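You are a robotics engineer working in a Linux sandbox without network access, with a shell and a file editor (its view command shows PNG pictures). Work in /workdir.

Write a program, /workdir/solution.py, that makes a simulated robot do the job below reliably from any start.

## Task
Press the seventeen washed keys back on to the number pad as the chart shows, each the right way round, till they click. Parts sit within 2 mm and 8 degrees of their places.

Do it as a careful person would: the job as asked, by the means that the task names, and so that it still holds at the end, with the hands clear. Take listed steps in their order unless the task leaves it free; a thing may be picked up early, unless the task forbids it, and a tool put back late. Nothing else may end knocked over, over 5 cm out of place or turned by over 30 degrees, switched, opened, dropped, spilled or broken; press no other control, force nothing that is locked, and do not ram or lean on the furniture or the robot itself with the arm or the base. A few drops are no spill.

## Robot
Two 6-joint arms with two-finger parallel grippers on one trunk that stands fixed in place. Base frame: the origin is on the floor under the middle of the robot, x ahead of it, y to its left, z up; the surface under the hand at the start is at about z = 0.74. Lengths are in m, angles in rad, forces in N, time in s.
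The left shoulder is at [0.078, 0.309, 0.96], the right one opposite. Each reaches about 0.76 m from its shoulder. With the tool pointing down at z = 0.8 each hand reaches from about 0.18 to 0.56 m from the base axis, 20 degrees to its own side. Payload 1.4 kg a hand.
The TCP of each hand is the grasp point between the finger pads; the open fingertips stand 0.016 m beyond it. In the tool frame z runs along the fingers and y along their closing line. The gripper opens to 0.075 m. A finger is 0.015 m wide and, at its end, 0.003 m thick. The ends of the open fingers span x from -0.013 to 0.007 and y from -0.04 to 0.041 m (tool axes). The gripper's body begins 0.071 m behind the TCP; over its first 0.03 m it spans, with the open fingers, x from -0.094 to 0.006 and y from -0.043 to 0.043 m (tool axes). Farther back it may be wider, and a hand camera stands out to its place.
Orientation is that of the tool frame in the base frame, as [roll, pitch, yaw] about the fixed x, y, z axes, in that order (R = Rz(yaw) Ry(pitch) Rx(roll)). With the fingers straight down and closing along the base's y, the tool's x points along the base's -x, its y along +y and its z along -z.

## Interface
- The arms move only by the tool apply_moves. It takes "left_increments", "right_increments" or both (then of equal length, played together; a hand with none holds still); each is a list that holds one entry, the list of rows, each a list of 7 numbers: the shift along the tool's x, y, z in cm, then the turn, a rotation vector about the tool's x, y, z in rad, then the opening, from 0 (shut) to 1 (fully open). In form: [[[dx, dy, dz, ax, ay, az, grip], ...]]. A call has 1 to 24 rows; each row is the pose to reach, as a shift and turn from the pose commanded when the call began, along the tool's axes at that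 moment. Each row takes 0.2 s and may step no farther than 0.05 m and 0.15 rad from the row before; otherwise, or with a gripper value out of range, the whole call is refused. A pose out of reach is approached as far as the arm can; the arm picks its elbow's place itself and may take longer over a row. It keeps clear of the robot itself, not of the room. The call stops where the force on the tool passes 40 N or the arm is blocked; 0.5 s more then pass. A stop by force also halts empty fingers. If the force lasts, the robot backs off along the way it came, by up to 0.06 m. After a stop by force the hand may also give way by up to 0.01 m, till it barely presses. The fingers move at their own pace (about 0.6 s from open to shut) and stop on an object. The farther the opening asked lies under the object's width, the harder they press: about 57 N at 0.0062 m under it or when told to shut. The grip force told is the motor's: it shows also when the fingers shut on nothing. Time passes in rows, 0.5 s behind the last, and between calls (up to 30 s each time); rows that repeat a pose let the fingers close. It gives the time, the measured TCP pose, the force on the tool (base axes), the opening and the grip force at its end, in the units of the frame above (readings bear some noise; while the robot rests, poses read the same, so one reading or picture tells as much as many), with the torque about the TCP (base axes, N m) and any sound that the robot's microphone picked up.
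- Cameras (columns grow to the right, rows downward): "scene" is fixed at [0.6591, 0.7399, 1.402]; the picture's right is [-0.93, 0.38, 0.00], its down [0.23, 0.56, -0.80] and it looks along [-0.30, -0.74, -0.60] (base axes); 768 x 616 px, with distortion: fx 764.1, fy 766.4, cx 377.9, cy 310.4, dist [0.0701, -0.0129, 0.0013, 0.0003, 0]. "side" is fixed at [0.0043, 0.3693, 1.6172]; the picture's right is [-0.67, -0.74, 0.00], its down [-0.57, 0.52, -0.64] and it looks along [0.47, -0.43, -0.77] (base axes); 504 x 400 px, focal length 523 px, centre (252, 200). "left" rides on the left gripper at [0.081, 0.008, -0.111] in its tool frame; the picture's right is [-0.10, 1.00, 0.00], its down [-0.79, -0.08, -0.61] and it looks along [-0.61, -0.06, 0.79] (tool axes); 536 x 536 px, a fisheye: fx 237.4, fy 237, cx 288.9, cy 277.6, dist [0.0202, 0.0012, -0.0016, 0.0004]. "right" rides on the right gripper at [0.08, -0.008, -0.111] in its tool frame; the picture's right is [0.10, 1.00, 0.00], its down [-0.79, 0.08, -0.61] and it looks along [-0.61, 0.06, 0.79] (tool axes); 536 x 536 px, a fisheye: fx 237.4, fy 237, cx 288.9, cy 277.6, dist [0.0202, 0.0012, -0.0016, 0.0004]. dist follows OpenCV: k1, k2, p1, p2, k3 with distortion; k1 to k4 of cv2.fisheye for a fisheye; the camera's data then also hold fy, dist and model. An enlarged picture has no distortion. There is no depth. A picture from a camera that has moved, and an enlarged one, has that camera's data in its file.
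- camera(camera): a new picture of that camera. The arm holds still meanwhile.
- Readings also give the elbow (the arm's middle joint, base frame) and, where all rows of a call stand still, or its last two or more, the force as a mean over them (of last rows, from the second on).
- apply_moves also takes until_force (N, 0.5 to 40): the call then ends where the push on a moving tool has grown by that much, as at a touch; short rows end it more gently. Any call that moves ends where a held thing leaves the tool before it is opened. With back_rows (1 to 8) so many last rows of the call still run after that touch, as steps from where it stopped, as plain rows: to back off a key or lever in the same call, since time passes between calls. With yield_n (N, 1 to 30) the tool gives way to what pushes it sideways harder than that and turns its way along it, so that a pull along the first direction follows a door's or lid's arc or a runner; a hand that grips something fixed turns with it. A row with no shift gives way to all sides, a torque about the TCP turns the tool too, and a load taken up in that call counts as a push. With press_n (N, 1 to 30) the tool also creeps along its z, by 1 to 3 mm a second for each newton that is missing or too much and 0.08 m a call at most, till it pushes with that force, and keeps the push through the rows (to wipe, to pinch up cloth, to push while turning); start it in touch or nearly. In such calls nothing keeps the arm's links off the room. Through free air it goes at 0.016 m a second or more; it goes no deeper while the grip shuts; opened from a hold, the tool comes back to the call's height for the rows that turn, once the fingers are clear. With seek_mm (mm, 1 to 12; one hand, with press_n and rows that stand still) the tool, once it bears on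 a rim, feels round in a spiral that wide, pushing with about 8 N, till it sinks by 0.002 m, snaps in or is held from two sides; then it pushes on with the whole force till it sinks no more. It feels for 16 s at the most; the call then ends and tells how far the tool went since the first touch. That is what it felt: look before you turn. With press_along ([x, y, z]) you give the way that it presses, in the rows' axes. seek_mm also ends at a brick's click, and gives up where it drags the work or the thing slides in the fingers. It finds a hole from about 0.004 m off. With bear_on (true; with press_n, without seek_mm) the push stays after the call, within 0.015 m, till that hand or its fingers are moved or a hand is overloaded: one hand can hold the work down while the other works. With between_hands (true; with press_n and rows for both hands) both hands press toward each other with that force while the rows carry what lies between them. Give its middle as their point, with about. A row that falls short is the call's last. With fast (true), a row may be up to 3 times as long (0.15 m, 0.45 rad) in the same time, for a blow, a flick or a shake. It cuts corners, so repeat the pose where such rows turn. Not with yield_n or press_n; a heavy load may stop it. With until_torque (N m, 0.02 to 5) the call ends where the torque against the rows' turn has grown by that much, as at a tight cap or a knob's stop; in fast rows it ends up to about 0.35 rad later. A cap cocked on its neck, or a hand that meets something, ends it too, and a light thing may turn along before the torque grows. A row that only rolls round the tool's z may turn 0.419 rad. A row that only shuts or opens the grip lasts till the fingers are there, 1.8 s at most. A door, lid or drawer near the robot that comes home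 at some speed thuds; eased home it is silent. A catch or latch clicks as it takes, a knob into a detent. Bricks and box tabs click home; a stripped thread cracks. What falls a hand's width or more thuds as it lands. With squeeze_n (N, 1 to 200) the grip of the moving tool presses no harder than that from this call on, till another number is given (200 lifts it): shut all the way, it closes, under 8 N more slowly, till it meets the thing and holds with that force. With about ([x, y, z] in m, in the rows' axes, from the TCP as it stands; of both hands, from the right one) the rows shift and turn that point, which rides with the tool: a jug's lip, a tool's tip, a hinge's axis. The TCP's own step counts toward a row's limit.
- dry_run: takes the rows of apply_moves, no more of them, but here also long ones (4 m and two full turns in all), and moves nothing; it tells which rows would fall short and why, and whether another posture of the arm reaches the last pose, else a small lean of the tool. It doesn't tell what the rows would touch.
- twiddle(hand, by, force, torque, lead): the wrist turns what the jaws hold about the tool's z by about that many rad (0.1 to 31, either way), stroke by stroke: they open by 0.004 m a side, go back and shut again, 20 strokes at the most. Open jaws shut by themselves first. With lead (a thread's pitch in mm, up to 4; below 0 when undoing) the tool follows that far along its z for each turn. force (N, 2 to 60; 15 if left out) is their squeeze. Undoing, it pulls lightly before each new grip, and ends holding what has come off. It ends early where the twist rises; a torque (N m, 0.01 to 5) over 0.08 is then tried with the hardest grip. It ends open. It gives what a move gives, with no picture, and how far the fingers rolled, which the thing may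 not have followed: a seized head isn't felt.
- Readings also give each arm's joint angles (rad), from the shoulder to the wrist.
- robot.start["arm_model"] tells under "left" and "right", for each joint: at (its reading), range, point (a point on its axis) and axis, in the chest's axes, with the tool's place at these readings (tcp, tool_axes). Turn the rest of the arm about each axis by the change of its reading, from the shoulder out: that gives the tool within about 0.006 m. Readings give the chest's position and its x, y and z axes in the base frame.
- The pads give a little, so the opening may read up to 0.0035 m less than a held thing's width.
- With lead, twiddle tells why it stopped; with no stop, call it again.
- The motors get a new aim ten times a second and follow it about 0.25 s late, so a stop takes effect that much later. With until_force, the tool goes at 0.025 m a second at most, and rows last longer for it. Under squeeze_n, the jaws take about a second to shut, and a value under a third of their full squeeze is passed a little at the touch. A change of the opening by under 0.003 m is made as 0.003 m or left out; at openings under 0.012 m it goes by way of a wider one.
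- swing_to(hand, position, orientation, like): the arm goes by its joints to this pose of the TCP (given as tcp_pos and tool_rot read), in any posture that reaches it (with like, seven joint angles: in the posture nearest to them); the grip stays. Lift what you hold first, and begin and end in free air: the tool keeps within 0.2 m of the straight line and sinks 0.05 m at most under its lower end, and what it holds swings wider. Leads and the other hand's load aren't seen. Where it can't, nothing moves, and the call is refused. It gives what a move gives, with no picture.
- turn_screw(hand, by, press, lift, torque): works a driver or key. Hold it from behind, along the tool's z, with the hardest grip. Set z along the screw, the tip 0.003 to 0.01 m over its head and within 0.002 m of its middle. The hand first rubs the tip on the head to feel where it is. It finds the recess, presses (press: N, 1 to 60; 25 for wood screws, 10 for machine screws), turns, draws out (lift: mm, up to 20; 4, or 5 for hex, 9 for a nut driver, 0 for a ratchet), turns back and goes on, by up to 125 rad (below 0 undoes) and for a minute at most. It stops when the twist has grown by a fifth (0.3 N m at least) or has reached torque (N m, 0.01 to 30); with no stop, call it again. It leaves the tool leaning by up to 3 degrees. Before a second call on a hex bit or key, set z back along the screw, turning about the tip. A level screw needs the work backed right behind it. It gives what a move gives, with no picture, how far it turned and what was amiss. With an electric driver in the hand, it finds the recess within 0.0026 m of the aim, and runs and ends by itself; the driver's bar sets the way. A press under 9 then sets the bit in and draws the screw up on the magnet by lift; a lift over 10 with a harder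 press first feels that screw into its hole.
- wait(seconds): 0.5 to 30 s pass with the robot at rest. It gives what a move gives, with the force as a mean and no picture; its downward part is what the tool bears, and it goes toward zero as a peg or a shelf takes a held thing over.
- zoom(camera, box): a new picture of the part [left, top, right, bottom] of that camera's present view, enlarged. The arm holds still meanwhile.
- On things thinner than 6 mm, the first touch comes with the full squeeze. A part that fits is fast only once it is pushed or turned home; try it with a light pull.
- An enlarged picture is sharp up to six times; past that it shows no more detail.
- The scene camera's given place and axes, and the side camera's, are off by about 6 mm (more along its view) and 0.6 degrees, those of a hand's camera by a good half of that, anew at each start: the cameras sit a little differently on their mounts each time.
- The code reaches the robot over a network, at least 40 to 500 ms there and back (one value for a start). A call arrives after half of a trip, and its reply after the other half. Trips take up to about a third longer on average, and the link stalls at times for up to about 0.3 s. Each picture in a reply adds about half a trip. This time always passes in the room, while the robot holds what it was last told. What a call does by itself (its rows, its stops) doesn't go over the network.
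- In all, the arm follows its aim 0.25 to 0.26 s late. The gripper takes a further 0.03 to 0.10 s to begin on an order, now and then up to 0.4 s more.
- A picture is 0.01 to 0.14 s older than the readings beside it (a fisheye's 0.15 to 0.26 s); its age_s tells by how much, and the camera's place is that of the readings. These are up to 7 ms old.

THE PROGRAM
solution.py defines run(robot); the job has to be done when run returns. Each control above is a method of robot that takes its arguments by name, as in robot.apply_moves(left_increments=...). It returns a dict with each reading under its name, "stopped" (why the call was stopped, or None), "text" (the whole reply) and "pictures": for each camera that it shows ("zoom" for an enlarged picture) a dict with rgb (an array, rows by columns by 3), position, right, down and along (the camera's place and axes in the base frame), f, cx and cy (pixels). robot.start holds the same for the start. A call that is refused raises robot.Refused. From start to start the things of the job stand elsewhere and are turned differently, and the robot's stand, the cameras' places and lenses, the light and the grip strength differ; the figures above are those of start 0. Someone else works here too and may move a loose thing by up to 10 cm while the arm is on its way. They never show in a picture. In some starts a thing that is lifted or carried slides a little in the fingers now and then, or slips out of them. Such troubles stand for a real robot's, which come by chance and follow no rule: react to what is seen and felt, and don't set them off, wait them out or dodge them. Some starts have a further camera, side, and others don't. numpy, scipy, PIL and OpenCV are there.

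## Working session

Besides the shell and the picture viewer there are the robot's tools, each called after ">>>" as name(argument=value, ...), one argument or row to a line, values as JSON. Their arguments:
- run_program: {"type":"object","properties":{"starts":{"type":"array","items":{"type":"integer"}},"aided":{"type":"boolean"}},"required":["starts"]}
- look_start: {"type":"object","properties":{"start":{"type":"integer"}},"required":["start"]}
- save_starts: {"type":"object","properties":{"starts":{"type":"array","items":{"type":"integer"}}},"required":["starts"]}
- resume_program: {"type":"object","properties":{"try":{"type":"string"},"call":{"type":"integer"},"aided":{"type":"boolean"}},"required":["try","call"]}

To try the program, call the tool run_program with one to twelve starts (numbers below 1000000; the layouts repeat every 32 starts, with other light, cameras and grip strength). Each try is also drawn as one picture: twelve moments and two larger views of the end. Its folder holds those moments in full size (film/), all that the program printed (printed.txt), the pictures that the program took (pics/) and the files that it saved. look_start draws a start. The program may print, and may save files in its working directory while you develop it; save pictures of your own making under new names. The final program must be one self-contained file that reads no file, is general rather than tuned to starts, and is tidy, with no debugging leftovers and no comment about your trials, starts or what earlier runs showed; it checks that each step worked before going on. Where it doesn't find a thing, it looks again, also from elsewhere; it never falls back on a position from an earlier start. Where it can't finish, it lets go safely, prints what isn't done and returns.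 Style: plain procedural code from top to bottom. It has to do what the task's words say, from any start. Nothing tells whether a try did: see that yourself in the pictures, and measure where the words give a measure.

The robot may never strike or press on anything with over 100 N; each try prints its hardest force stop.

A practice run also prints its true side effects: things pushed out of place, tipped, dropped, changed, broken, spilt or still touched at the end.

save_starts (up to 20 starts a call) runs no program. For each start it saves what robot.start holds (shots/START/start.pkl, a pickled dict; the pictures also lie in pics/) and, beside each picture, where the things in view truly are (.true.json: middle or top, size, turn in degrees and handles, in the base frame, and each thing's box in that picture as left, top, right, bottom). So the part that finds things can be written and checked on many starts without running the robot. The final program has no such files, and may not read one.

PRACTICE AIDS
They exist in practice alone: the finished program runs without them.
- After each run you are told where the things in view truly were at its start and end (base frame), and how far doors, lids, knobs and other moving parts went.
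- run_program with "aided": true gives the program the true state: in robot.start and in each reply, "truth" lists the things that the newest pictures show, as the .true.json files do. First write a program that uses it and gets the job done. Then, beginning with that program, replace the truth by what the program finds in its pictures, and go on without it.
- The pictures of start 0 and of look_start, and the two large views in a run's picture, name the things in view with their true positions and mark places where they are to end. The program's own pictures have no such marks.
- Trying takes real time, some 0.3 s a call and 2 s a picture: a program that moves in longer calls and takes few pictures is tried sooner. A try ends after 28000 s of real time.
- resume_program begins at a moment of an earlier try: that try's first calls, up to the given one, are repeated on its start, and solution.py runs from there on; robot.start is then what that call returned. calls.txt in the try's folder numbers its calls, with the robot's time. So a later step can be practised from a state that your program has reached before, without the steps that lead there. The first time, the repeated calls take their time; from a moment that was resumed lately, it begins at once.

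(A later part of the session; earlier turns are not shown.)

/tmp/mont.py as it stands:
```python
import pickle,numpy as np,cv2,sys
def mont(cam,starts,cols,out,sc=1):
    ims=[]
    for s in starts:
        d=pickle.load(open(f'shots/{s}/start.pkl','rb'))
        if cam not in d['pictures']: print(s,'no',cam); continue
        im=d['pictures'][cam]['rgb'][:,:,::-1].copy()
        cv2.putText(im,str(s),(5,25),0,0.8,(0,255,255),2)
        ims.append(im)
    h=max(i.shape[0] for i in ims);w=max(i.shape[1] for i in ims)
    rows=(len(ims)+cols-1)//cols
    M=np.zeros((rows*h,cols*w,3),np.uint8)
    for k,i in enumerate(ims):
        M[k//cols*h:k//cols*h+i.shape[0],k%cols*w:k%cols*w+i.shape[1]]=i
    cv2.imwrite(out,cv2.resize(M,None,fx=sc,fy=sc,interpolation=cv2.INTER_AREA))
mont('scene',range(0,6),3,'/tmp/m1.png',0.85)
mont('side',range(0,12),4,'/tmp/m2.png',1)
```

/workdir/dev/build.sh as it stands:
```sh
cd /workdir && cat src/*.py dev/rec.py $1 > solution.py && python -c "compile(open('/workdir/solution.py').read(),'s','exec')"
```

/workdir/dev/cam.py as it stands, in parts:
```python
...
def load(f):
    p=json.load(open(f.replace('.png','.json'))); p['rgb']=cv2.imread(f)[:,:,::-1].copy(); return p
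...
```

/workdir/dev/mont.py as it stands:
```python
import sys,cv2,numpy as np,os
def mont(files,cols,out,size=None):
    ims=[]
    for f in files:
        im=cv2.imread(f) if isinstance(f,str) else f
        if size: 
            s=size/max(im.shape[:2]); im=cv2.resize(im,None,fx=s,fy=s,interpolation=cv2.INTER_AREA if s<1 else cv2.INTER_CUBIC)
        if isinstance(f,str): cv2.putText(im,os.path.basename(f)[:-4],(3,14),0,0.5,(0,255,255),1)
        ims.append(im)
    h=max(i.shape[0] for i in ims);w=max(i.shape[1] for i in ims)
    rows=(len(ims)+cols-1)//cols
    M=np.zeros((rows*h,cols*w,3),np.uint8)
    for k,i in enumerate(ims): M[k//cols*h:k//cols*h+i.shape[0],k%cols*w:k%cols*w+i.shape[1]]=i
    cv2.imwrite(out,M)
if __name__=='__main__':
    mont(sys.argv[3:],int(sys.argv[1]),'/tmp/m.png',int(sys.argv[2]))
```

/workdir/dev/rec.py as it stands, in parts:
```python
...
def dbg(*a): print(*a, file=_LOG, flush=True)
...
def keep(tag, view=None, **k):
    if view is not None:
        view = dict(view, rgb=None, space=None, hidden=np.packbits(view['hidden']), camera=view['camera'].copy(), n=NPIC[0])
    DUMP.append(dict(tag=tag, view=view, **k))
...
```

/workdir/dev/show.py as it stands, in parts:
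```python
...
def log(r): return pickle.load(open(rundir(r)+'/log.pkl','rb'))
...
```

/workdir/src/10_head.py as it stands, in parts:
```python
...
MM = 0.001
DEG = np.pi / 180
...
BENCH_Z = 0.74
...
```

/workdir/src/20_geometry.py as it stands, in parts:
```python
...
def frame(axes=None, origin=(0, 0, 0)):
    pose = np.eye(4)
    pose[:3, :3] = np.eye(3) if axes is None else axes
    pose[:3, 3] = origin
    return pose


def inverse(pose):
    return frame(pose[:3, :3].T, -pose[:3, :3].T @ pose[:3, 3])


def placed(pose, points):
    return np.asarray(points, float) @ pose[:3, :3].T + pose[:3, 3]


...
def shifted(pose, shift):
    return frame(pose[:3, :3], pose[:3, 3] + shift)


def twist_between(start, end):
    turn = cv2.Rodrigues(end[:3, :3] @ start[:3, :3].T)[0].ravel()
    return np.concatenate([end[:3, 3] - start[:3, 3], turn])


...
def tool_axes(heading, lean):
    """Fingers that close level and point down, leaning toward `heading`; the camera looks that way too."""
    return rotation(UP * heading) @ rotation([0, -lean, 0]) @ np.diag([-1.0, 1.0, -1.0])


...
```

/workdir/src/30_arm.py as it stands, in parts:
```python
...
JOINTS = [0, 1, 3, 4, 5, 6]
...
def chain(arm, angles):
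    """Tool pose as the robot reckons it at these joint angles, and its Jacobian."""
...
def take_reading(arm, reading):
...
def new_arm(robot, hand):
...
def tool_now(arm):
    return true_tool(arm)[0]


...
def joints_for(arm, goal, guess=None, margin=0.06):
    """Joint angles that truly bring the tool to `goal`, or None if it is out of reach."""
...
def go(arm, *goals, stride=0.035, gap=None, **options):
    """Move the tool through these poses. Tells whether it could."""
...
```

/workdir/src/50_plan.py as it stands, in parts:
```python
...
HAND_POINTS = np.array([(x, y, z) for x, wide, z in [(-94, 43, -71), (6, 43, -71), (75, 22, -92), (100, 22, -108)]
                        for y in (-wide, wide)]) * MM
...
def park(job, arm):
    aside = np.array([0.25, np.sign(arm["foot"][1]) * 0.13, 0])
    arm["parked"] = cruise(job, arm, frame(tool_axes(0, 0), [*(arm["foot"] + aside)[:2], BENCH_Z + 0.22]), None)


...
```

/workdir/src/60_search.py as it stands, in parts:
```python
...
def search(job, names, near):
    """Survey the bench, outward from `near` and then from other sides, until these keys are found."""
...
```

View /tmp/m.png

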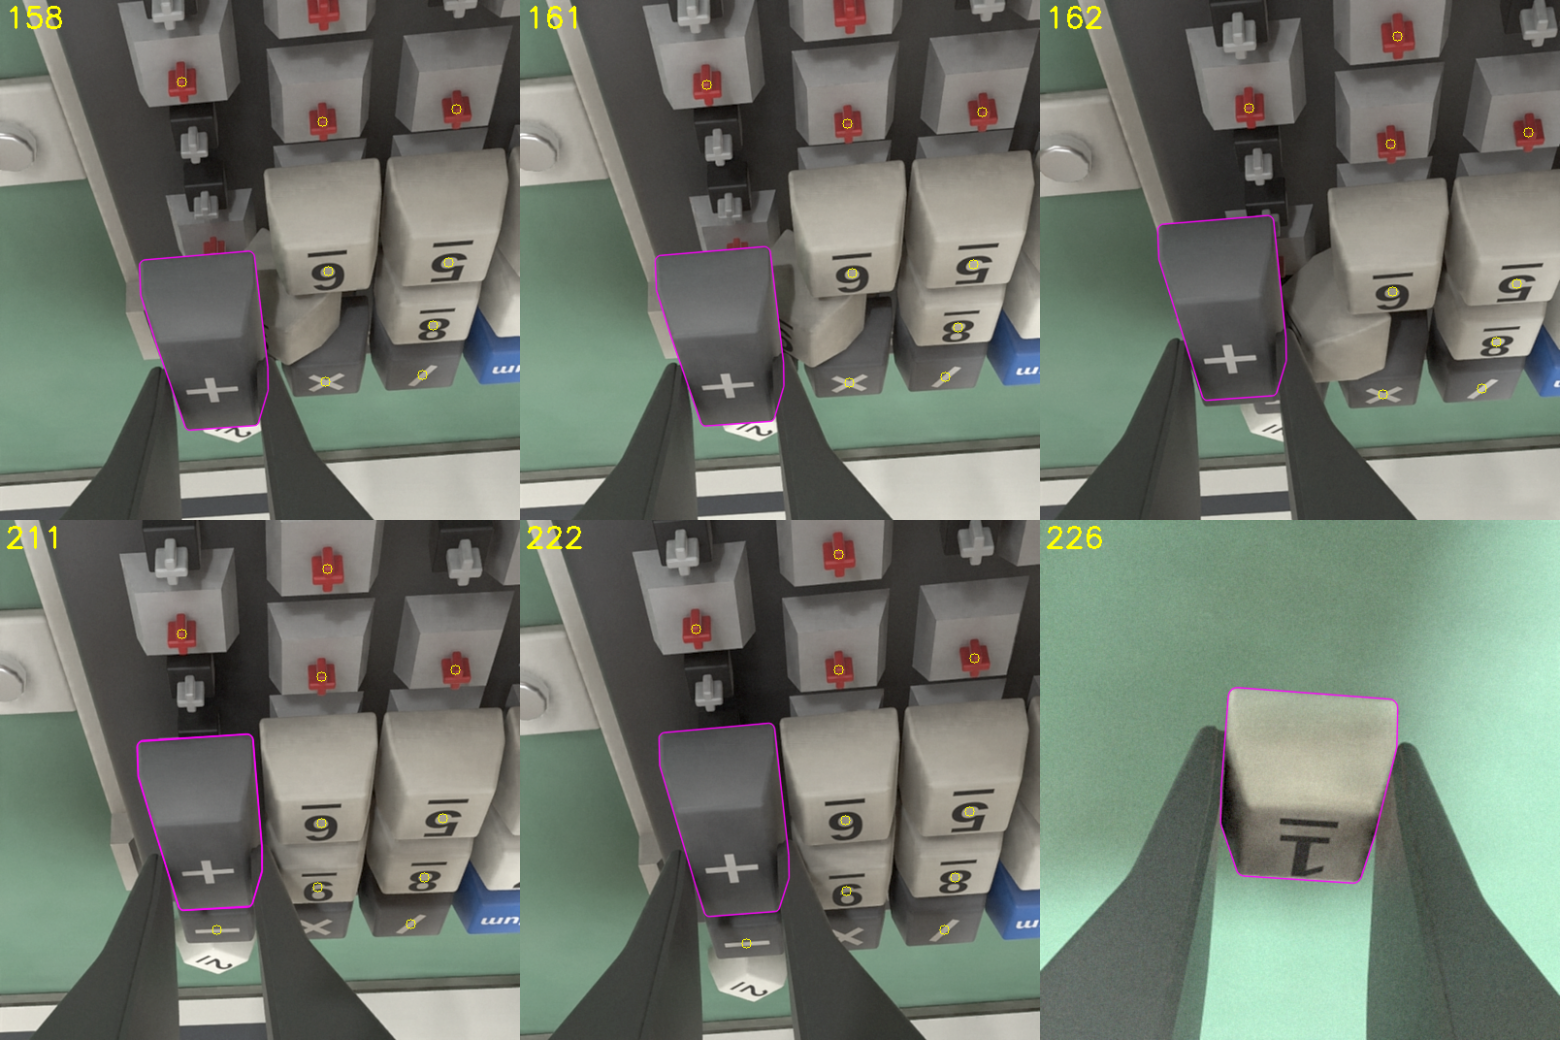

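```bash
cd /workdir && cat > dev/onpad.py <<'E'
import sys; sys.path.insert(0,'/workdir/dev')
from show import *
r=sys.argv[1]; L=log(r); c=np.array([float(x) for x in sys.argv[2].split(',')])
for e in L:
    if e['tag']=='truth' and int(sys.argv[3])<=e['n']<=int(sys.argv[4]):
        print(e['n'],e['call'],[(t['centre'],t['yaw'],t['tilt']) for t in e['truth'] or [] if np.abs(np.array(t['centre'][:2])-c[:2]).max()<c[2]])
E
python dev/onpad.py 22.16 0.515,0.065,0.013 110 160 | grep -v '\[\]'; sed -n '/^KEY 9 cost 0/,/^KEY +/p' runs/022_start16/dbg.txt | grep -E "KEY|over|press|seated|open" | cut -c1-110
```

```text
110 390 [([0.512, 0.06, 0.794], -90.0, 1)]
111 392 [([0.513, 0.06, 0.782], -90.0, 1)]
112 397 [([0.515, 0.059, 0.782], -90.0, 2)]
113 399 [([0.512, 0.061, 0.773], -90.0, 1)]
114 405 [([0.513, 0.06, 0.772], -90.0, 0)]
115 410 [([0.513, 0.06, 0.772], -90.0, 0)]
116 412 [([0.513, 0.06, 0.772], -90.0, 0)]
117 415 [([0.513, 0.06, 0.772], -90.0, 0)]
118 418 [([0.513, 0.06, 0.772], -90.0, 0)]
119 429 [([0.513, 0.06, 0.772], -90.0, 0)]
120 431 [([0.513, 0.06, 0.772], -90.0, 0)]
121 438 [([0.513, 0.06, 0.772], -90.0, 0)]
122 440 [([0.513, 0.06, 0.772], -90.0, 0)]
123 442 [([0.513, 0.06, 0.772], -90.0, 0)]
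124 448 [([0.513, 0.06, 0.772], -90.0, 0)]
125 457 [([0.513, 0.06, 0.772], -90.0, 0)]
126 463 [([0.513, 0.06, 0.772], -90.0, 0)]
127 465 [([0.513, 0.06, 0.772], -90.0, 0)]
128 467 [([0.513, 0.06, 0.772], -90.0, 0)]
129 480 [([0.513, 0.06, 0.772], -90.0, 0)]
130 482 [([0.513, 0.06, 0.772], -90.0, 0)]
131 497 [([0.513, 0.06, 0.772], -90.0, 0)]
132 499 [([0.513, 0.06, 0.772], -90.0, 0)]
133 501 [([0.513, 0.06, 0.772], -90.0, 0)]
134 507 [([0.513, 0.06, 0.772], -90.0, 0)]
135 512 [([0.513, 0.06, 0.772], -90.0, 0)]
136 519 [([0.512, 0.06, 0.776], -90.0, 3)]
152 585 [([0.514, 0.053, 0.772], -96.0, 37)]
153 587 [([0.514, 0.053, 0.772], -96.0, 37)]
154 589 [([0.514, 0.053, 0.772], -96.0, 37)]
155 591 [([0.514, 0.053, 0.772], -96.0, 37)]
156 606 [([0.514, 0.053, 0.772], -96.0, 37)]
157 608 [([0.514, 0.053, 0.772], -96.0, 37)]
158 610 [([0.514, 0.053, 0.772], -93.0, 40)]
159 616 [([0.514, 0.053, 0.772], -92.0, 40)]
160 627 [([0.514, 0.053, 0.772], -92.0, 40)]
KEY 9 cost 0.1 ('left', 25) t 676.7 call 361 [357.5  -1.1 747.6] -89 0
   over 110 12 [ 0.9 -0.5 22.1  0.2 -0.3  0.1]
   over 111 11 [ 1.1  0.4  9.9  1.  -0.1 -0.2]
   over 112 11 [ 1.6  2.  10.2  1.9 -0.1 -0.1]
   over 113 12 [ 0.1 -0.5  1.4  1.   0.3 -0.1]
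     press 14 [0.6, -0.1, 10.02]  0.0155
     press 18 [0.01, 0.07, 14.66] snap 0.0155
   open 0.0186 0.8
   seated 114 [0.93, 0.91] [-0.  -0.2  0.3  0.6  0.2 -0.1]
KEY 4 cost inf ('left', 15) t 756.2 call 405 [ 564.2 -121.2  749.2] -136 0
KEY 4 cost 0.0 ('left', 20) t 800.4 call 424 [356.5  -0.8 745.5] -89 0
   over 122 13 [ 1.2 -1.1 23.8 -0.3  0.2 -0. ]
   over 123 10 [-1.  -0.6  8.6 -0.3  0.2  0.3]
   over 124 11 [ 1.3  1.7  8.5  0.1 -0.3  0.2]
   over 125 10 [-0.2 -0.6  1.4 -0.5  0.2  0.2]
     press 14 [0.87, -0.34, 10.08]  0.0159
     press 18 [1.13, -0.16, 14.46] snap 0.0159
   open 0.0189 0.1
   seated 126 [0.96, 0.92] [-0.1 -0.4  0.6  0.7  0.2  0.2]
KEY 5 cost 0.0 ('left', 20) t 873.6 call 463 [384.3 311.5 745.8] -73 0
   over 132 12 [-0.1  0.9 23.9  0.3  0.4  0.2]
   over 133 11 [ 0.6  1.3  9.1  0.4 -0.1 -0.2]
   over 134 11 [ 0.8  1.7  8.9  0.4 -0.1 -0.1]
   over 135 10 [ 0.  -0.4  1.3 -0.3  0.3 -0.1]
     press 14 [1.45, -1.19, 10.75]  0.0158
     press 18 [0.56, -0.09, 14.84] snap 0.0157
   open 0.0173 0.1
   seated 136 [0.95, 0.87] [-0.1 -0.2  0.8  2.2  1.7  0. ]
KEY 6 cost 0.0 ('left', 20) t 966.2 call 519 [391.3 210.6 751.9] -55 0
   over 140 14 [-0.6 -1.4 21.7 -0.6  0.3 -0.1]
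   over 141 12 [ 1.2  1.8 11.   0.1  0.2  0.3]
   over 142 12 [ 1.5  2.3 10.8  0.   0.2  0.3]
   over 143 13 [ 0.5 -0.2  4.3 -0.7  0.3  0. ]
   over 144 13 [ 0.2 -0.3  6.1 -0.  -0.1 -0.3]
   over 145 13 [ 0.8  0.7  6.1  0.2 -0.2 -0.4]
   over 146 13 [ 0.4 -0.1  4.3 -0.  -0.2 -0.4]
   over 147 13 [ 0.2  0.6  8.6  0.5 -0.2 -0.2]
   over 148 12 [ 1.3  2.   8.5  0.5 -0.   0.2]
   over 149 12 [ 1.   0.2  3.6 -0.1  0.  -0.1]
   over 150 13 [ 0.5 -0.7  6.4 -0.1 -0.1 -0.2]
   over 151 12 [-0.1 -0.9  2.1  0.2  0.1 -0.3]
     press 14 [0.85, -0.85, 9.65]  0.0158
     press 18 [1.91, -0.93, 13.97] snap 0.0159
   open 0.0188 0.1
   seated 152 [0.96, 0.92] [-0.  -0.3  0.4  0.6  0.1  1.2]
KEY + cost 2.3 ('left', 30) t 1078.5 call 585 [619.3 269.1 746.4] -50 0
```

```bash
cd /workdir && grep -A7 "SET ASIDE 1" runs/022_start11/dbg.txt | cut -c1-170; grep -A8 "^KEY x" runs/022_start15/dbg.txt | head -6| cut -c1-170;  grep -A8 "^KEY 9" runs/022_start13/dbg.txt | head -6| cut -c1-170; grep -c "left the tool" runs/02[12]*/dbg.txt | tr '\n' ' '; python - <<'E'
import pickle,numpy as np
s=pickle.load(open('/workdir/shots/0/start.pkl','rb'))
for k,v in s['arm_model']['left'].items(): print(k,np.round(v,3).tolist())
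E
grep -h "held" runs/022_start*/dbg.txt | awk -F'[][]' '{split($4,a," "); if (a[3]<-0.6) print}' | cut -c1-110 | head -30
```

```text
  SET ASIDE 1 0.0147
   held 181 [0.93, 0.84] [-0.5  0.3 -0.2  0.8  1.5  2.4] 0.0147 [ 0.3 -1.1 10.6]
  relay cost 0.2
   >> STOP stopped in row 9 (right hand): the held thing left the tool; the commanded pose is now the measured one
  read 183 / 0.52 0.05 [489.4 -80.2 740. ] -63
  fallen 183 (1, 1) 0.20 [478.2 -56.5 752.9] 105
  read 184 - 0.61 0.23 [375.8 -20.9 738.3] -1
  fallen 184 (1, 1) 0.82 [373.1 -35.4 750.4] 104
KEY x cost 0.3 ('right', 30) t 260.7 call 156 [365.8  76.3 747.2] 166 0
   see x 64 [0.02, 0.0] True
  read 66 x 0.99 0.67 [289.2 112.2 741.1] 11
  read 67 - 0.54 0.10 [503.5  25.  739.1] 87
KEY x cost 0.3 ('right', 30) t 287.7 call 167 [289.2 112.2 748.2] 11 0
   see x 68 [0.98, 0.92] [-8.5  1.1  2.2  0.9  0.5  0.3]
KEY 9 cost 2.6 ('right', 35) t 1392.0 call 763 [ 629.2 -301.   746.1] -43 0
   see 9 203 [-0.01, 0.18] True
  read 205 9 0.99 0.98 [ 631.5 -293.   726.2] -43
KEY 9 cost 5.0 ('right', 35) t 1414.3 call 772 [ 631.5 -293.   733.2] -43 0
  relay cost 5.7
  relay right 32 [360. -60. 740.] -90 0
runs/021_start1/dbg.txt:0 runs/021_start2/dbg.txt:0 runs/021_start3/dbg.txt:0 runs/021_start4/dbg.txt:0 runs/022_start10/dbg.txt:0 runs/022_start11/dbg.txt:1 runs/022_start12/dbg.txt:0 runs/022_start13/dbg.txt:0 runs/022_start14/dbg.txt:0 runs/022_start15/dbg.txt:0 runs/022_start16/dbg.txt:0 runs/022_start5/dbg.txt:0 runs/022_start6/dbg.txt:1 runs/022_start7/dbg.txt:0 runs/022_start8/dbg.txt:0 runs/022_start9/dbg.txt:0 at [-0.458, 0.124, 0.0, 1.702, 1.346, 1.578, -0.443]
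range [[-2.583, 3.019], [-1.536, 2.059], [0.0, 0.0], [0.035, 3.054], [-1.536, 1.536], [0.035, 3.107], [-2.059, 2.059]]
point [[0.06, 0.3, -0.041], [0.078, 0.309, 0.0], [0.078, 0.309, 0.0], [0.107, 0.323, 0.262], [0.333, 0.435, 0.258], [0.367, 0.451, 0.183], [0.33, 0.434, 0.149]]
axis [[0.0, 0.0, -1.0], [-0.443, 0.897, 0.0], [0.0, 0.0, 0.0], [-0.443, 0.897, 0.0], [-0.443, 0.897, 0.0], [0.896, 0.442, -0.031], [0.03, 0.007, 1.0]]
   held 53 [0.71, 1.0] [-0.  -0.  -3.  -2.1  0.  -0.4] 0.0143 [ 0.3 -1.5 11.5]
   held 179 [0.92, 0.72] [ 0.  -1.1 -0.7 -0.2  0.5  0.2] 0.0147 [ 0.1 -0.7  9.8]
   held 262 [0.97, 0.81] [ 0.2  0.  -1.8 -1.9 -2.   0.3] 0.0339 [ 0.4 -0.1 10.4]
   held 266 [0.88, 0.48] [-0.6  1.  -0.7 -0.8  5.4 -1.4] 0.016 [-0.2 -2.   9.4]
   held 52 [0.94, 0.88] [-0.  -0.6 -1.1 -1.4  0.2 -0.3] 0.0152 [ 0.1 -1.7 10.2]
   held 208 [0.93, 0.85] [-0.  -0.2 -1.1  1.2 -0.4 -0.2] 0.0172 [ 0.1 -3.2  5.8]
   held 187 [0.96, 0.56] [ 0.1  1.6 -1.1 -3.2  0.4  0.2] 0.0146 [-0.2 -2.2 11.1]
   held 66 [0.96, 1.0] [ 0.2 -0.5 -1.  -0.5 -1.6  0.1] 0.0149 [ 0.2 -0.9  9.8]
   held 111 [0.86, 0.99] [-0.   1.2 -0.7  2.5 -0.3 -0.1] 0.0155 [ 0.1 -0.1  9.2]
   held 193 [0.89, 0.91] [ 0.2  0.5 -1.   2.1 -1.   0.8] 0.0151 [-0.2 -1.1  9.4]
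   held 201 [0.9, 0.94] [-0.  -0.1 -1.6 -0.2  0.3 -0. ] 0.0148 [ 0.  -0.6 10.2]
   held 183 [0.86, 0.71] [-0.4  0.6 -2.  -2.3  3.3  1.1] 0.0151 [-0.4 -0.7 10.4]
   held 57 [0.96, 0.71] [-0.1 -2.  -1.2  0.5  1.1  0.3] 0.0143 [-0.   1.5 10.1]
   held 58 [0.79, 0.71] [ 0.1  3.6 -2.4  1.5 -1.  -0.4] 0.0143 [ 0.1 -1.8 12.6]
   held 173 [0.94, 0.87] [ 0.3  0.2 -2.7 -0.3 -1.5  0.2] 0.0146 [ 0.3 -0.5 11.5]Traceback (most recent call last):
  File "<stdin>", line 3, in <module>
    return _wrapfunc(a, 'round', decimals=decimals, out=out)
    return _wrapit(obj, method, *args, **kwds)
    result = getattr(arr, method)(*args, **kwds)
numpy._core._exceptions._UFuncOutputCastingError: Cannot cast ufunc 'multiply' output from dtype('float64') to dtype('bool') with casting rule 'same_kind'
```

View /workdir/runs/022_start12/film.png

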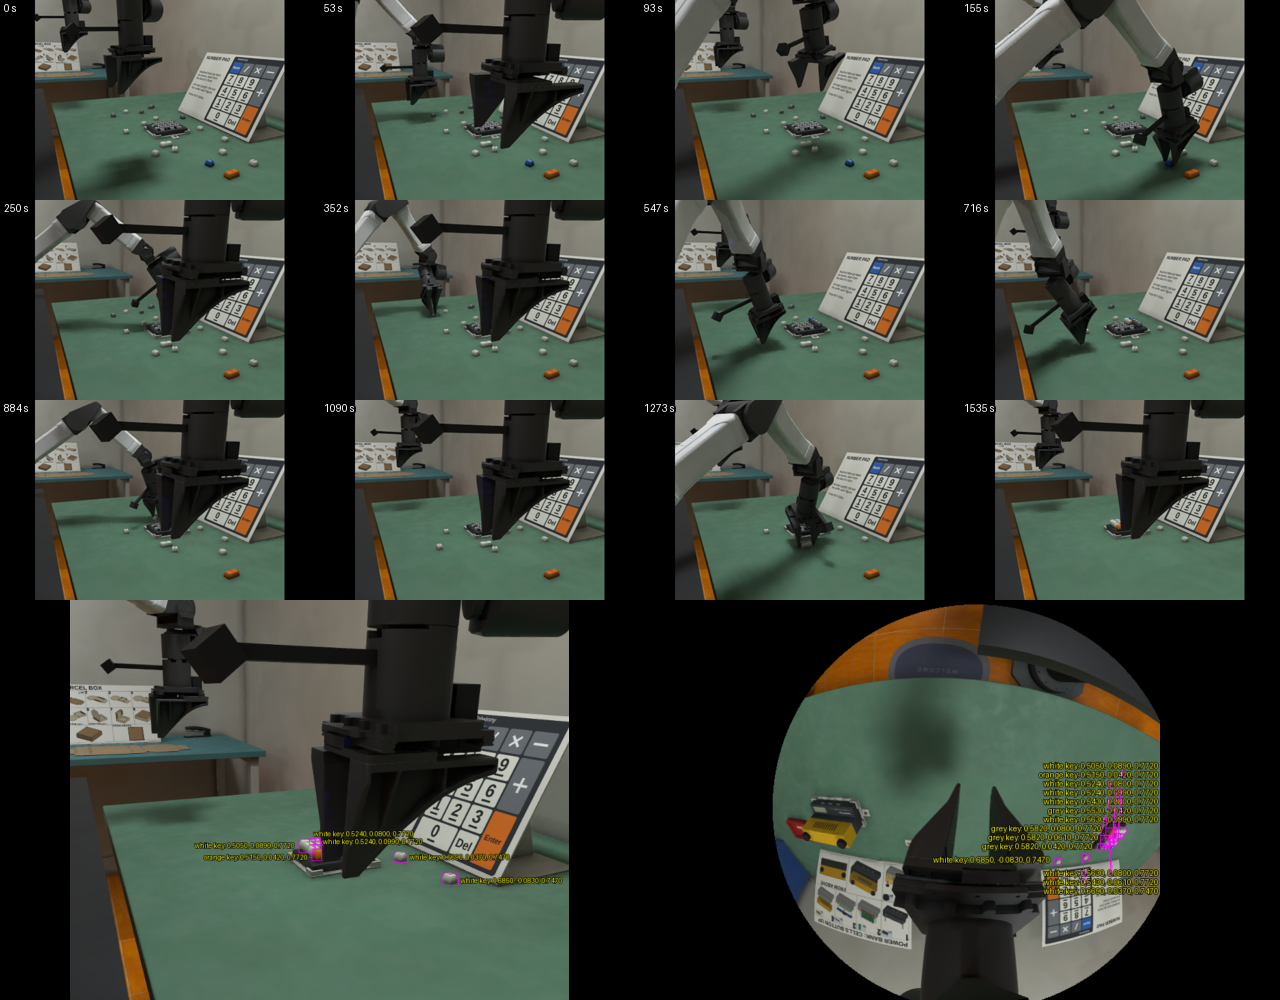

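```bash
cd /workdir && python - <<'E'
import pickle,numpy as np
for s in (6,11):
    S=pickle.load(open('/workdir/runs/022_start%d/sends.pkl'%s,'rb'))
    for a,b in zip(S,S[1:]):
        if a['hand']==b['hand'] and np.allclose(b['a0'],b['m0']) : print(s,a['by'],a['call'],len(a['aims']))
E
cat > dev/x1.py <<'E'

def _run(robot):
    job = {"arms": [new_arm(robot, hand) for hand in ("right", "left")], "pad": frame(origin=[0.5, 0, BENCH_Z])}
    for arm in job["arms"]: park(job, arm)
    rng = np.random.default_rng(int(abs(robot.start['left_tcp_pos'][0]) * 1e4))
    for i in range(240):
        arm = job["arms"][i % 2]; side = np.sign(arm["foot"][1])
        y = side * rng.uniform(-0.2, 0.35); z = BENCH_Z + rng.choice([0.02, 0.02, 0.08, 0.2])
        axes = tool_axes(rng.uniform(-1.4, 1.4) - side * 0.3, rng.uniform(-30, 46) * DEG)
        poses = [frame(axes, [x, y, z]) for x in np.linspace(0.42, 0.19, 24)]
        origin = inverse(chain(arm, arm["aim"])[0])
        rows = [(twist_between(np.eye(4), origin @ p) * [100, 100, 100, 1, 1, 1]).tolist() + [1.0] for p in poses]
        try:
            out = robot.r.dry_run(**{arm["hand"] + "_increments": [rows]})
        except robot.Refused as e:
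            dbg('refused', e); continue
        if i < 3: dbg(out)
        keep('dry', None, hand=arm['hand'], poses=poses, out=dict(out, pictures=None))
    arm = job["arms"][1]
    from scipy.spatial.transform import Rotation
    for k in range(4):
        go(arm, frame(tool_axes(0, 30 * DEG), [0.36, 0.0, 0.84]))
        dbg('a', (arm['aim'] - arm['motors']) / MM)
        go(arm, frame(tool_axes(0, 30 * DEG), [0.28, -0.03, 0.84]))
        dbg('b', (arm['aim'] - arm['motors']) / MM, [k for k in robot.last if 'reach' in k], robot.last['stopped'])
        goal = joints_for(arm, shifted(tool_now(arm), [0.01 * (k % 2), 0, 0]), arm['motors'])
        tool = chain(arm, goal)[0]
        like = np.zeros(7); like[JOINTS] = goal
        t0 = robot.last['t']
        try:
            out = robot.swing_to(hand='left', position=tool[:3, 3].tolist(), orientation=Rotation.from_matrix(tool[:3, :3]).as_euler('xyz').tolist(), like=like.tolist())
            take_reading(arm, out); arm['aim'] = goal
            dbg('c', (arm['aim'] - arm['motors']) / MM, out['t'] - t0, out['text'][:300] if k == 0 else '')
        except robot.Refused as e:
            dbg('refused', e)
E
sh dev/build.sh dev/x1.py
```

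```text
6 ramp 176 9
6 follow 354 19
11 follow 772 14
```

>>> run_program(
  starts=[44],
  aided=true,
)

```text
start 44: the program ran to its end; ended at 67 s after 254 calls; force stops 0; side effects: none; picture: runs/023_start44/film.png
truly, at the start (base frame, m): blue key middle [0.538, -0.203, 0.747], turned -74.0 degrees; grey key middle [0.55, 0.324, 0.747], turned -33.0 degrees; grey key middle [0.419, 0.318, 0.747], turned -84.0 degrees; grey key middle [0.681, 0.184, 0.747], turned -93.0 degrees; white key middle [0.43, -0.093, 0.747], turned -70.0 degrees; white key middle [0.499, 0.167, 0.747], turned -82.0 degrees; white key middle [0.646, -0.247, 0.747], turned -85.0 degrees; grey key middle [0.625, 0.387, 0.747], turned -52.0 degrees; white key middle [0.685, -0.083, 0.747], turned -86.0 degrees; white key middle [0.487, 0.354, 0.747], turned -127.0 degrees; white key middle [0.568, 0.21, 0.747], turned -57.0 degrees; white key middle [0.615, -0.161, 0.747], turned -97.0 degrees; white key middle [0.494, -0.091, 0.747], turned -31.0 degrees; white key middle [0.669, 0.037, 0.747], turned -71.0 degrees; orange key middle [0.554, -0.27, 0.747], turned -83.0 degrees; white key middle [0.487, -0.046, 0.747], turned -4.0 degrees
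truly, at the end (base frame, m): blue key middle [0.538, -0.203, 0.747], turned -74.0 degrees; grey key middle [0.55, 0.324, 0.747], turned -33.0 degrees; grey key middle [0.419, 0.318, 0.747], turned -84.0 degrees; grey key middle [0.681, 0.184, 0.747], turned -93.0 degrees; white key middle [0.43, -0.093, 0.747], turned -70.0 degrees; white key middle [0.499, 0.167, 0.747], turned -82.0 degrees; white key middle [0.646, -0.247, 0.747], turned -85.0 degrees; grey key middle [0.625, 0.387, 0.747], turned -52.0 degrees; white key middle [0.685, -0.083, 0.747], turned -86.0 degrees; white key middle [0.487, 0.354, 0.747], turned -127.0 degrees; white key middle [0.568, 0.21, 0.747], turned -57.0 degrees; white key middle [0.615, -0.161, 0.747], turned -97.0 degrees; white key middle [0.494, -0.091, 0.747], turned -31.0 degrees; white key middle [0.669, 0.037, 0.747], turned -71.0 degrees; orange key middle [0.554, -0.27, 0.747], turned -83.0 degrees; white key middle [0.487, -0.046, 0.747], turned -4.0 degrees
```

```bash
cd /workdir && cut -c1-900 runs/023_start44/dbg.txt
```

```text
{'stopped': None, 'text': "right hand would fall short: row 15, 16, 17, 18, 19, 20, 21, 22, 23, 24 (row 15: the arm would meet the robot's body; short by 0.008 m and 0.0 rad; no clear posture reaches the last pose from here; it does with the tool turned by [-0.209, 0.471, 0.0] rad about the base axes)", 'right hand would fall short': "row 15, 16, 17, 18, 19, 20, 21, 22, 23, 24 (row 15: the arm would meet the robot's body; short by 0.008 m and 0.0 rad; no clear posture reaches the last pose from here; it does with the tool turned by [-0.209, 0.471, 0.0] rad about the base axes)", 'truth': [{'name': 'blue key', 'centre': [0.538, -0.203, 0.747], 'size': [0.018, 0.018, 0.014], 'yaw': -74.0, 'tilt':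 0, 'foot_top_z': [0.74, 0.754]}, {'name': 'grey key', 'centre': [0.55, 0.324, 0.747], 'size': [0.018, 0.018, 0.014], 'yaw': -33.0, 'tilt': 0, 'foot_top_z': [0.74, 0.754]}, {'name': 'grey key', 'ce
{'stopped': None, 'text': "left hand would fall short: row 23, 24 (row 23: the arm would meet the robot's body; short by 0.004 m and 0.0 rad; no clear posture reaches the last pose from here)", 'left hand would fall short': "row 23, 24 (row 23: the arm would meet the robot's body; short by 0.004 m and 0.0 rad; no clear posture reaches the last pose from here)", 'truth': [{'name': 'blue key', 'centre': [0.538, -0.203, 0.747], 'size': [0.018, 0.018, 0.014], 'yaw': -74.0, 'tilt': 0, 'foot_top_z': [0.74, 0.754]}, {'name': 'grey key', 'centre': [0.55, 0.324, 0.747], 'size': [0.018, 0.018, 0.014], 'yaw': -33.0, 'tilt': 0, 'foot_top_z': [0.74, 0.754]}, {'name': 'grey key', 'centre': [0.419, 0.318, 0.747], 'size': [0.018, 0.018, 0.014], 'yaw': -84.0, 'tilt': 0, 'foot_top_z': [0.74, 0.754]}, {'name': 'grey key', 'centre': [0.681, 0.184, 0.747], 'size': [0.018, 0.018, 0.014], 'yaw': -93.0, 'tilt':
{'stopped': None, 'text': "right hand would fall short: row 19, 20, 21, 22, 23, 24 (row 19: the arm would meet the robot's body; short by 0.01 m and 0.0 rad; no clear posture reaches the last pose from here)", 'right hand would fall short': "row 19, 20, 21, 22, 23, 24 (row 19: the arm would meet the robot's body; short by 0.01 m and 0.0 rad; no clear posture reaches the last pose from here)", 'truth': [{'name': 'blue key', 'centre': [0.538, -0.203, 0.747], 'size': [0.018, 0.018, 0.014], 'yaw': -74.0, 'tilt': 0, 'foot_top_z': [0.74, 0.754]}, {'name': 'grey key', 'centre': [0.55, 0.324, 0.747], 'size': [0.018, 0.018, 0.014], 'yaw': -33.0, 'tilt': 0, 'foot_top_z': [0.74, 0.754]}, {'name': 'grey key',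 'centre': [0.419, 0.318, 0.747], 'size': [0.018, 0.018, 0.014], 'yaw': -84.0, 'tilt': 0, 'foot_top_z': [0.74, 0.754]}, {'name': 'grey key', 'centre': [0.681, 0.184, 0.747], 'size': [0.018, 0.01
a [3.3 5.9 2.2 4.4 7.6 7.7]
b [ 1.2 13.6  2.8  4.3  5.3  8.5] [] None
c [-0.4 -1.  -0.6 -1.3 -1.  -1.1] 0.7999999999999972 t: 50.4
left_tcp_pos: [0.2782, -0.0277, 0.8442]
left_tool_rot: [-3.136, 0.529, 3.141]
left_wrist_force: [-0.2, 0.1, 0.2]
left_wrist_torque: [-0.02, 0.01, -0.01]
left_finger_gap: 0.0749
left_gripper_force: 0.0
left_joint angles: [1.086, 0.421, 0.0, 1.887, 0.564, 2.03, 1.019]
left_elbow: [0.12, 0.187,
a [ 3.   5.9 -3.  13.9  7.9  7.1]
b [-1.9  4.   3.5  8.2  1.3  5.7] [] None
c [-10.9  10.4 -16.9  -9.5  -6.1 -21.4] 0.7999999999999972 
a [4.2 5.8 1.9 7.7 8.4 7.7]
b [ 0.5  5.5 10.4  1.9  2.3  4.3] [] None
c [ 1.  -1.  -0.9 -0.8 -0.7 -1.1] 0.8000000000000043 
a [3.2 7.8 6.5 2.4 5.  5.3]
b [2.7 8.3 3.7 4.3 6.4 9.5] [] None
c [-10.6  10.7 -18.3  -7.7  -7.1 -18. ] 0.7999999999999972 
```

```bash
cd /workdir && cat > /tmp/c.py <<'E'
import sys,re; sys.path.insert(0,'/workdir/dev')
from show import *
import collections
L=[e for e in log('23') if e['tag']=='dry']
why=collections.Counter(); B=[]; OK=[]
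for e in L:
    t=e['out']['text']; m=re.search(r'\(row (\d+): ([^;]*);',t)
    why[m.group(2) if m else t[:50]]+=1
    k=int(m.group(1))-1 if m else 24
    OK+=e['poses'][:k]
    if m and 'body' in m.group(2) and k>0: B.append(e['poses'][k])
print(why,len(B),len(OK))
from scipy.optimize import minimize
for tip in ([80,0,-111],[90,0,-105],[60,0,-150],[0,0,-150],[0,0,-240]):
    b=np.array([placed(p,np.array(tip)*MM) for p in B])
    print(tip,np.percentile(np.hypot(b[:,0],b[:,1])/MM,[0,10,50,90,100]),np.percentile(b[:,0]/MM,[0,10,50,90,100]))
for p in B[:45]: print(placed(p,np.array([90,0,-105])*MM)/MM, placed(p,np.array([0,0,-240])*MM)/MM, p[:3,3]/MM)
E
python /tmp/c.py
```

```text
Counter({"the arm would meet the robot's body": 121, 'joint 4 at its end (1 is at the shoulder)': 54, 'every row is in reach': 50, "the arm can't take that pose from this posture": 14, 'joint 6 at its end (1 is at the shoulder)': 1}) 121 3398
[80, 0, -111] [ 89.2 179.4 234.9 352.2 462.9] [ 77.1 132.1 180.5 211.5 239.9]
[90, 0, -105] [ 81.5 173.2 237.5 360.9 465.1] [ 71.7 123.4 175.2 211.  241.1]
[60, 0, -150] [ 96.4 180.4 240.6 346.1 465.9] [ 74.2 141.1 182.7 212.6 237.8]
[0, 0, -150] [153.5 206.2 263.3 372.1 444.4] [124.4 186.1 214.9 238.4 251.4]
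[0, 0, -240] [126.2 184.8 253.8 371.8 467.7] [ 79.1 157.7 203.1 231.8 267.4]
[ 172.3 -131.6  832.9] [ 213.5 -113.7  988.8] [280.  -84.7 760. ]
[126.3  75.7 922.5] [ 194.8   23.1 1059.9] [200.   19.2 820. ]
[ 165.8 -291.   775.1] [ 151.4 -313.5  935.1] [ 240.  -175.3  760. ]
[145.  -25.2 861.6] [203.8  36.1 999.8] [210.   42.5 760. ]
[192.8 308.6 869.5] [224.  217.  999.7] [220.  228.6 760. ]
[ 211.9 -102.2  889.4] [233.5  26.6 985.7] [220.  -53.9 760. ]
[ 207.7 -130.2  888.2] [ 211.7  -91.6 1045.8] [220.  -10.6 820. ]
[111.9 319.7 900.7] [ 165.3  304.6 1053.2] [220.  289.2 820. ]
[140.1 207.6 884.1] [238.9 138.  992.4] [190.  172.5 760. ]
[184.   -3.6 857.9] [ 184.1   -3.1 1020.2] [220.  124.4 820. ]
[ 165.6 -272.7  833.5] [ 150.2 -296.6  993.3] [ 240.  -156.9  820. ]
[143.8 132.3 930.2] [ 209.7  204.7 1059.6] [200.  194.1 820. ]
[ 211.  -141.4  813.8] [ 212.5 -121.2  974.7] [220.  -14.3 760. ]
[162.1 435.9 793.1] [158.6 440.  955.2] [250.  334.5 760. ]
[119.2 170.3 894.8] [ 156.2  200.  1049.9] [210. 243. 820.]
[ 217.7 -263.8  870.7] [ 220.4 -165.2  999.5] [ 220.  -180.9  760. ]
[174.3 -98.9 831.7] [144.3 -93.5 991.1] [ 310.  -123.1  820. ]
[135.   31.2 863.8] [ 140.    25.3 1025.8] [220.  -68.7 820. ]
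[198.6 -26.5 796.7] [198.4 -27.3 959. ] [230.  103.1 760. ]
[123.4 278.8 907.4] [ 187.6  285.9 1056.2] [230.  290.5 820. ]
[ 192.7 -280.1  779.7] [ 186.9 -300.5  940.6] [ 230.  -148.4  760. ]
[ 156.  -225.8  856.1] [ 228.7 -250.9  998.9] [ 250.  -258.3  760. ]
[ 124.1 -310.8  907.5] [ 188.1 -320.6 1056.2] [ 230.  -327.1  820. ]
[172.2 365.4 816.5] [188.7 348.4 977. ] [260.  274.7 760. ]
[179.3 -87.5 879.8] [229.7  14.  995.9] [210.  -25.7 760. ]
[149.3 394.9 927.3] [ 203.6  318.8 1059.9] [200.  323.9 820. ]
[ 170.4 -251.2  928.6] [ 214.5 -166.6 1059.8] [ 210.  -175.3  820. ]
[184.7  66.8 791.1] [178.7  71.6 953.1] [290.  -17.3 760. ]
[175.4  -5.3 818. ] [198.8 -15.7 978.2] [290.  -56.7 760. ]
[199.6 -79.  835.7] [208.2 -31.  990.5] [220.   34.9 760. ]
[ 169.  -389.7  814.6] [ 185.9 -376.8  975.5] [ 270.  -312.7  760. ]
[233.3 -21.9 771.1] [236.3   9.3 930.3] [ 220.  -159.1  760. ]
[ 196.6 -115.5  814.7] [200.6 -94.5 975.5] [220.    9.3 760. ]
[172.4 225.3 845.7] [234.2 233.6 995.5] [280.  239.8 760. ]
[ 127.6 -327.6  876.8] [ 219.1 -269.4  997.5] [ 190.  -287.9  760. ]
[209.9  59.3 771.2] [207.6  90.3 930.5] [220.  -78.2 760. ]
[172.9 122.1 809.7] [186.6 128.4 971.2] [290.  176.3 760. ]
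[ 184.  -139.2  834. ] [ 222.2 -112.7  989.4] [280.  -72.6 760. ]
[208.5 139.5 870.9] [222.3  41.5 999.4] [220.   57.6 760. ]
[ 220.  -103.4  859.3] [ 219.8 -101.1 1021.5] [210.   28.8 820. ]
[177.9 202.5 819.1] [202.1 214.5 979.1] [290.  257.8 760. ]
[174.4 121.4 835.7] [223.1 118.7 990.4] [290. 115. 760.]
[186.  385.2 841.2] [203.1 331.7 993.4] [220.  278.5 760. ]
[ 172.2 -253.9  792.6] [ 167.1 -256.8  954.7] [ 290.  -189.2  760. ]
[190.2 168.5 890.3] [246.7  48.8 984.1] [210.  126.5 760. ]
```

```bash
cd /workdir && cat >> /tmp/c.py <<'E'
print('---')
b=np.array([placed(p,HAND_POINTS)[:,0].min() for p in B]); t=np.array([p[0,3] for p in B])
print(np.percentile(b/MM,[0,10,50,75,90,100]))
print(np.c_[b,t][np.argsort(-b)[:14]].T/MM)
import json
rows=[]
for s in range(32):
    best=max((json.load(open(f))['things'] for f in glob.glob('/workdir/shots/%d/pics/*.true.json'%s)),key=len)
    for i,t in enumerate(best):
        c=np.array(t['centre'][:2]); d=[np.linalg.norm(c-[.06,y]) for y in (-.3,.3)]
        rows.append((min(d)/MM,max(d)/MM,s,i,*(c/MM),(t['yaw']+270)%360-180))
rows.sort(reverse=True); print(np.array(rows[:16]).round().astype(int)); print(np.array(sorted(rows,key=lambda r:r[4])[:5]).astype(int))
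E
python /tmp/c.py | sed -n '/---/,$p'
```

```text
---
[ 57.2 105.  156.1 167.  174.9 180.7]
[[180.7 179.3 177.3 177.  176.9 176.6 176.6 176.  175.6 175.5 174.9 174.9 174.9 174.5]
 [220.  230.  220.  220.  220.  230.  220.  230.  220.  220.  220.  220.  230.  220. ]]
[[ 683  821   29    8  731 -173  162]
 [ 663  696   12   13  669   37   19]
 [ 662  733   12    8  685  -83    4]
 [ 635  691   26    5  649   62   -2]
 [ 634  845    9    6  693 -260   51]
 [ 632  787   12    3  681  184   -3]
 [ 629  638   30    1  618    9   29]
 [ 619  634   10    3  610  -15   54]
 [ 617  666    5    5  625   53    9]
 [ 613  755   28    8  657 -163   -6]
 [ 611  665   24    1  621   58   -4]
 [ 609  804   26    3  665  229   43]
 [ 609  789    0    8  662 -210  -60]
 [ 608  643   16   12  608   36   45]
 [ 602  648   17   12  607  -48   20]
 [ 601  630   20   10  597  -30   42]]
[[ 287  507    2    9  303  146  -37]
 [ 273  534    4    9  304  176   -9]
 [ 302  496    6    0  310 -129  -43]
 [ 275  545    6    2  310  185   40]
 [ 337  452   24    2  312   76    8]]
```

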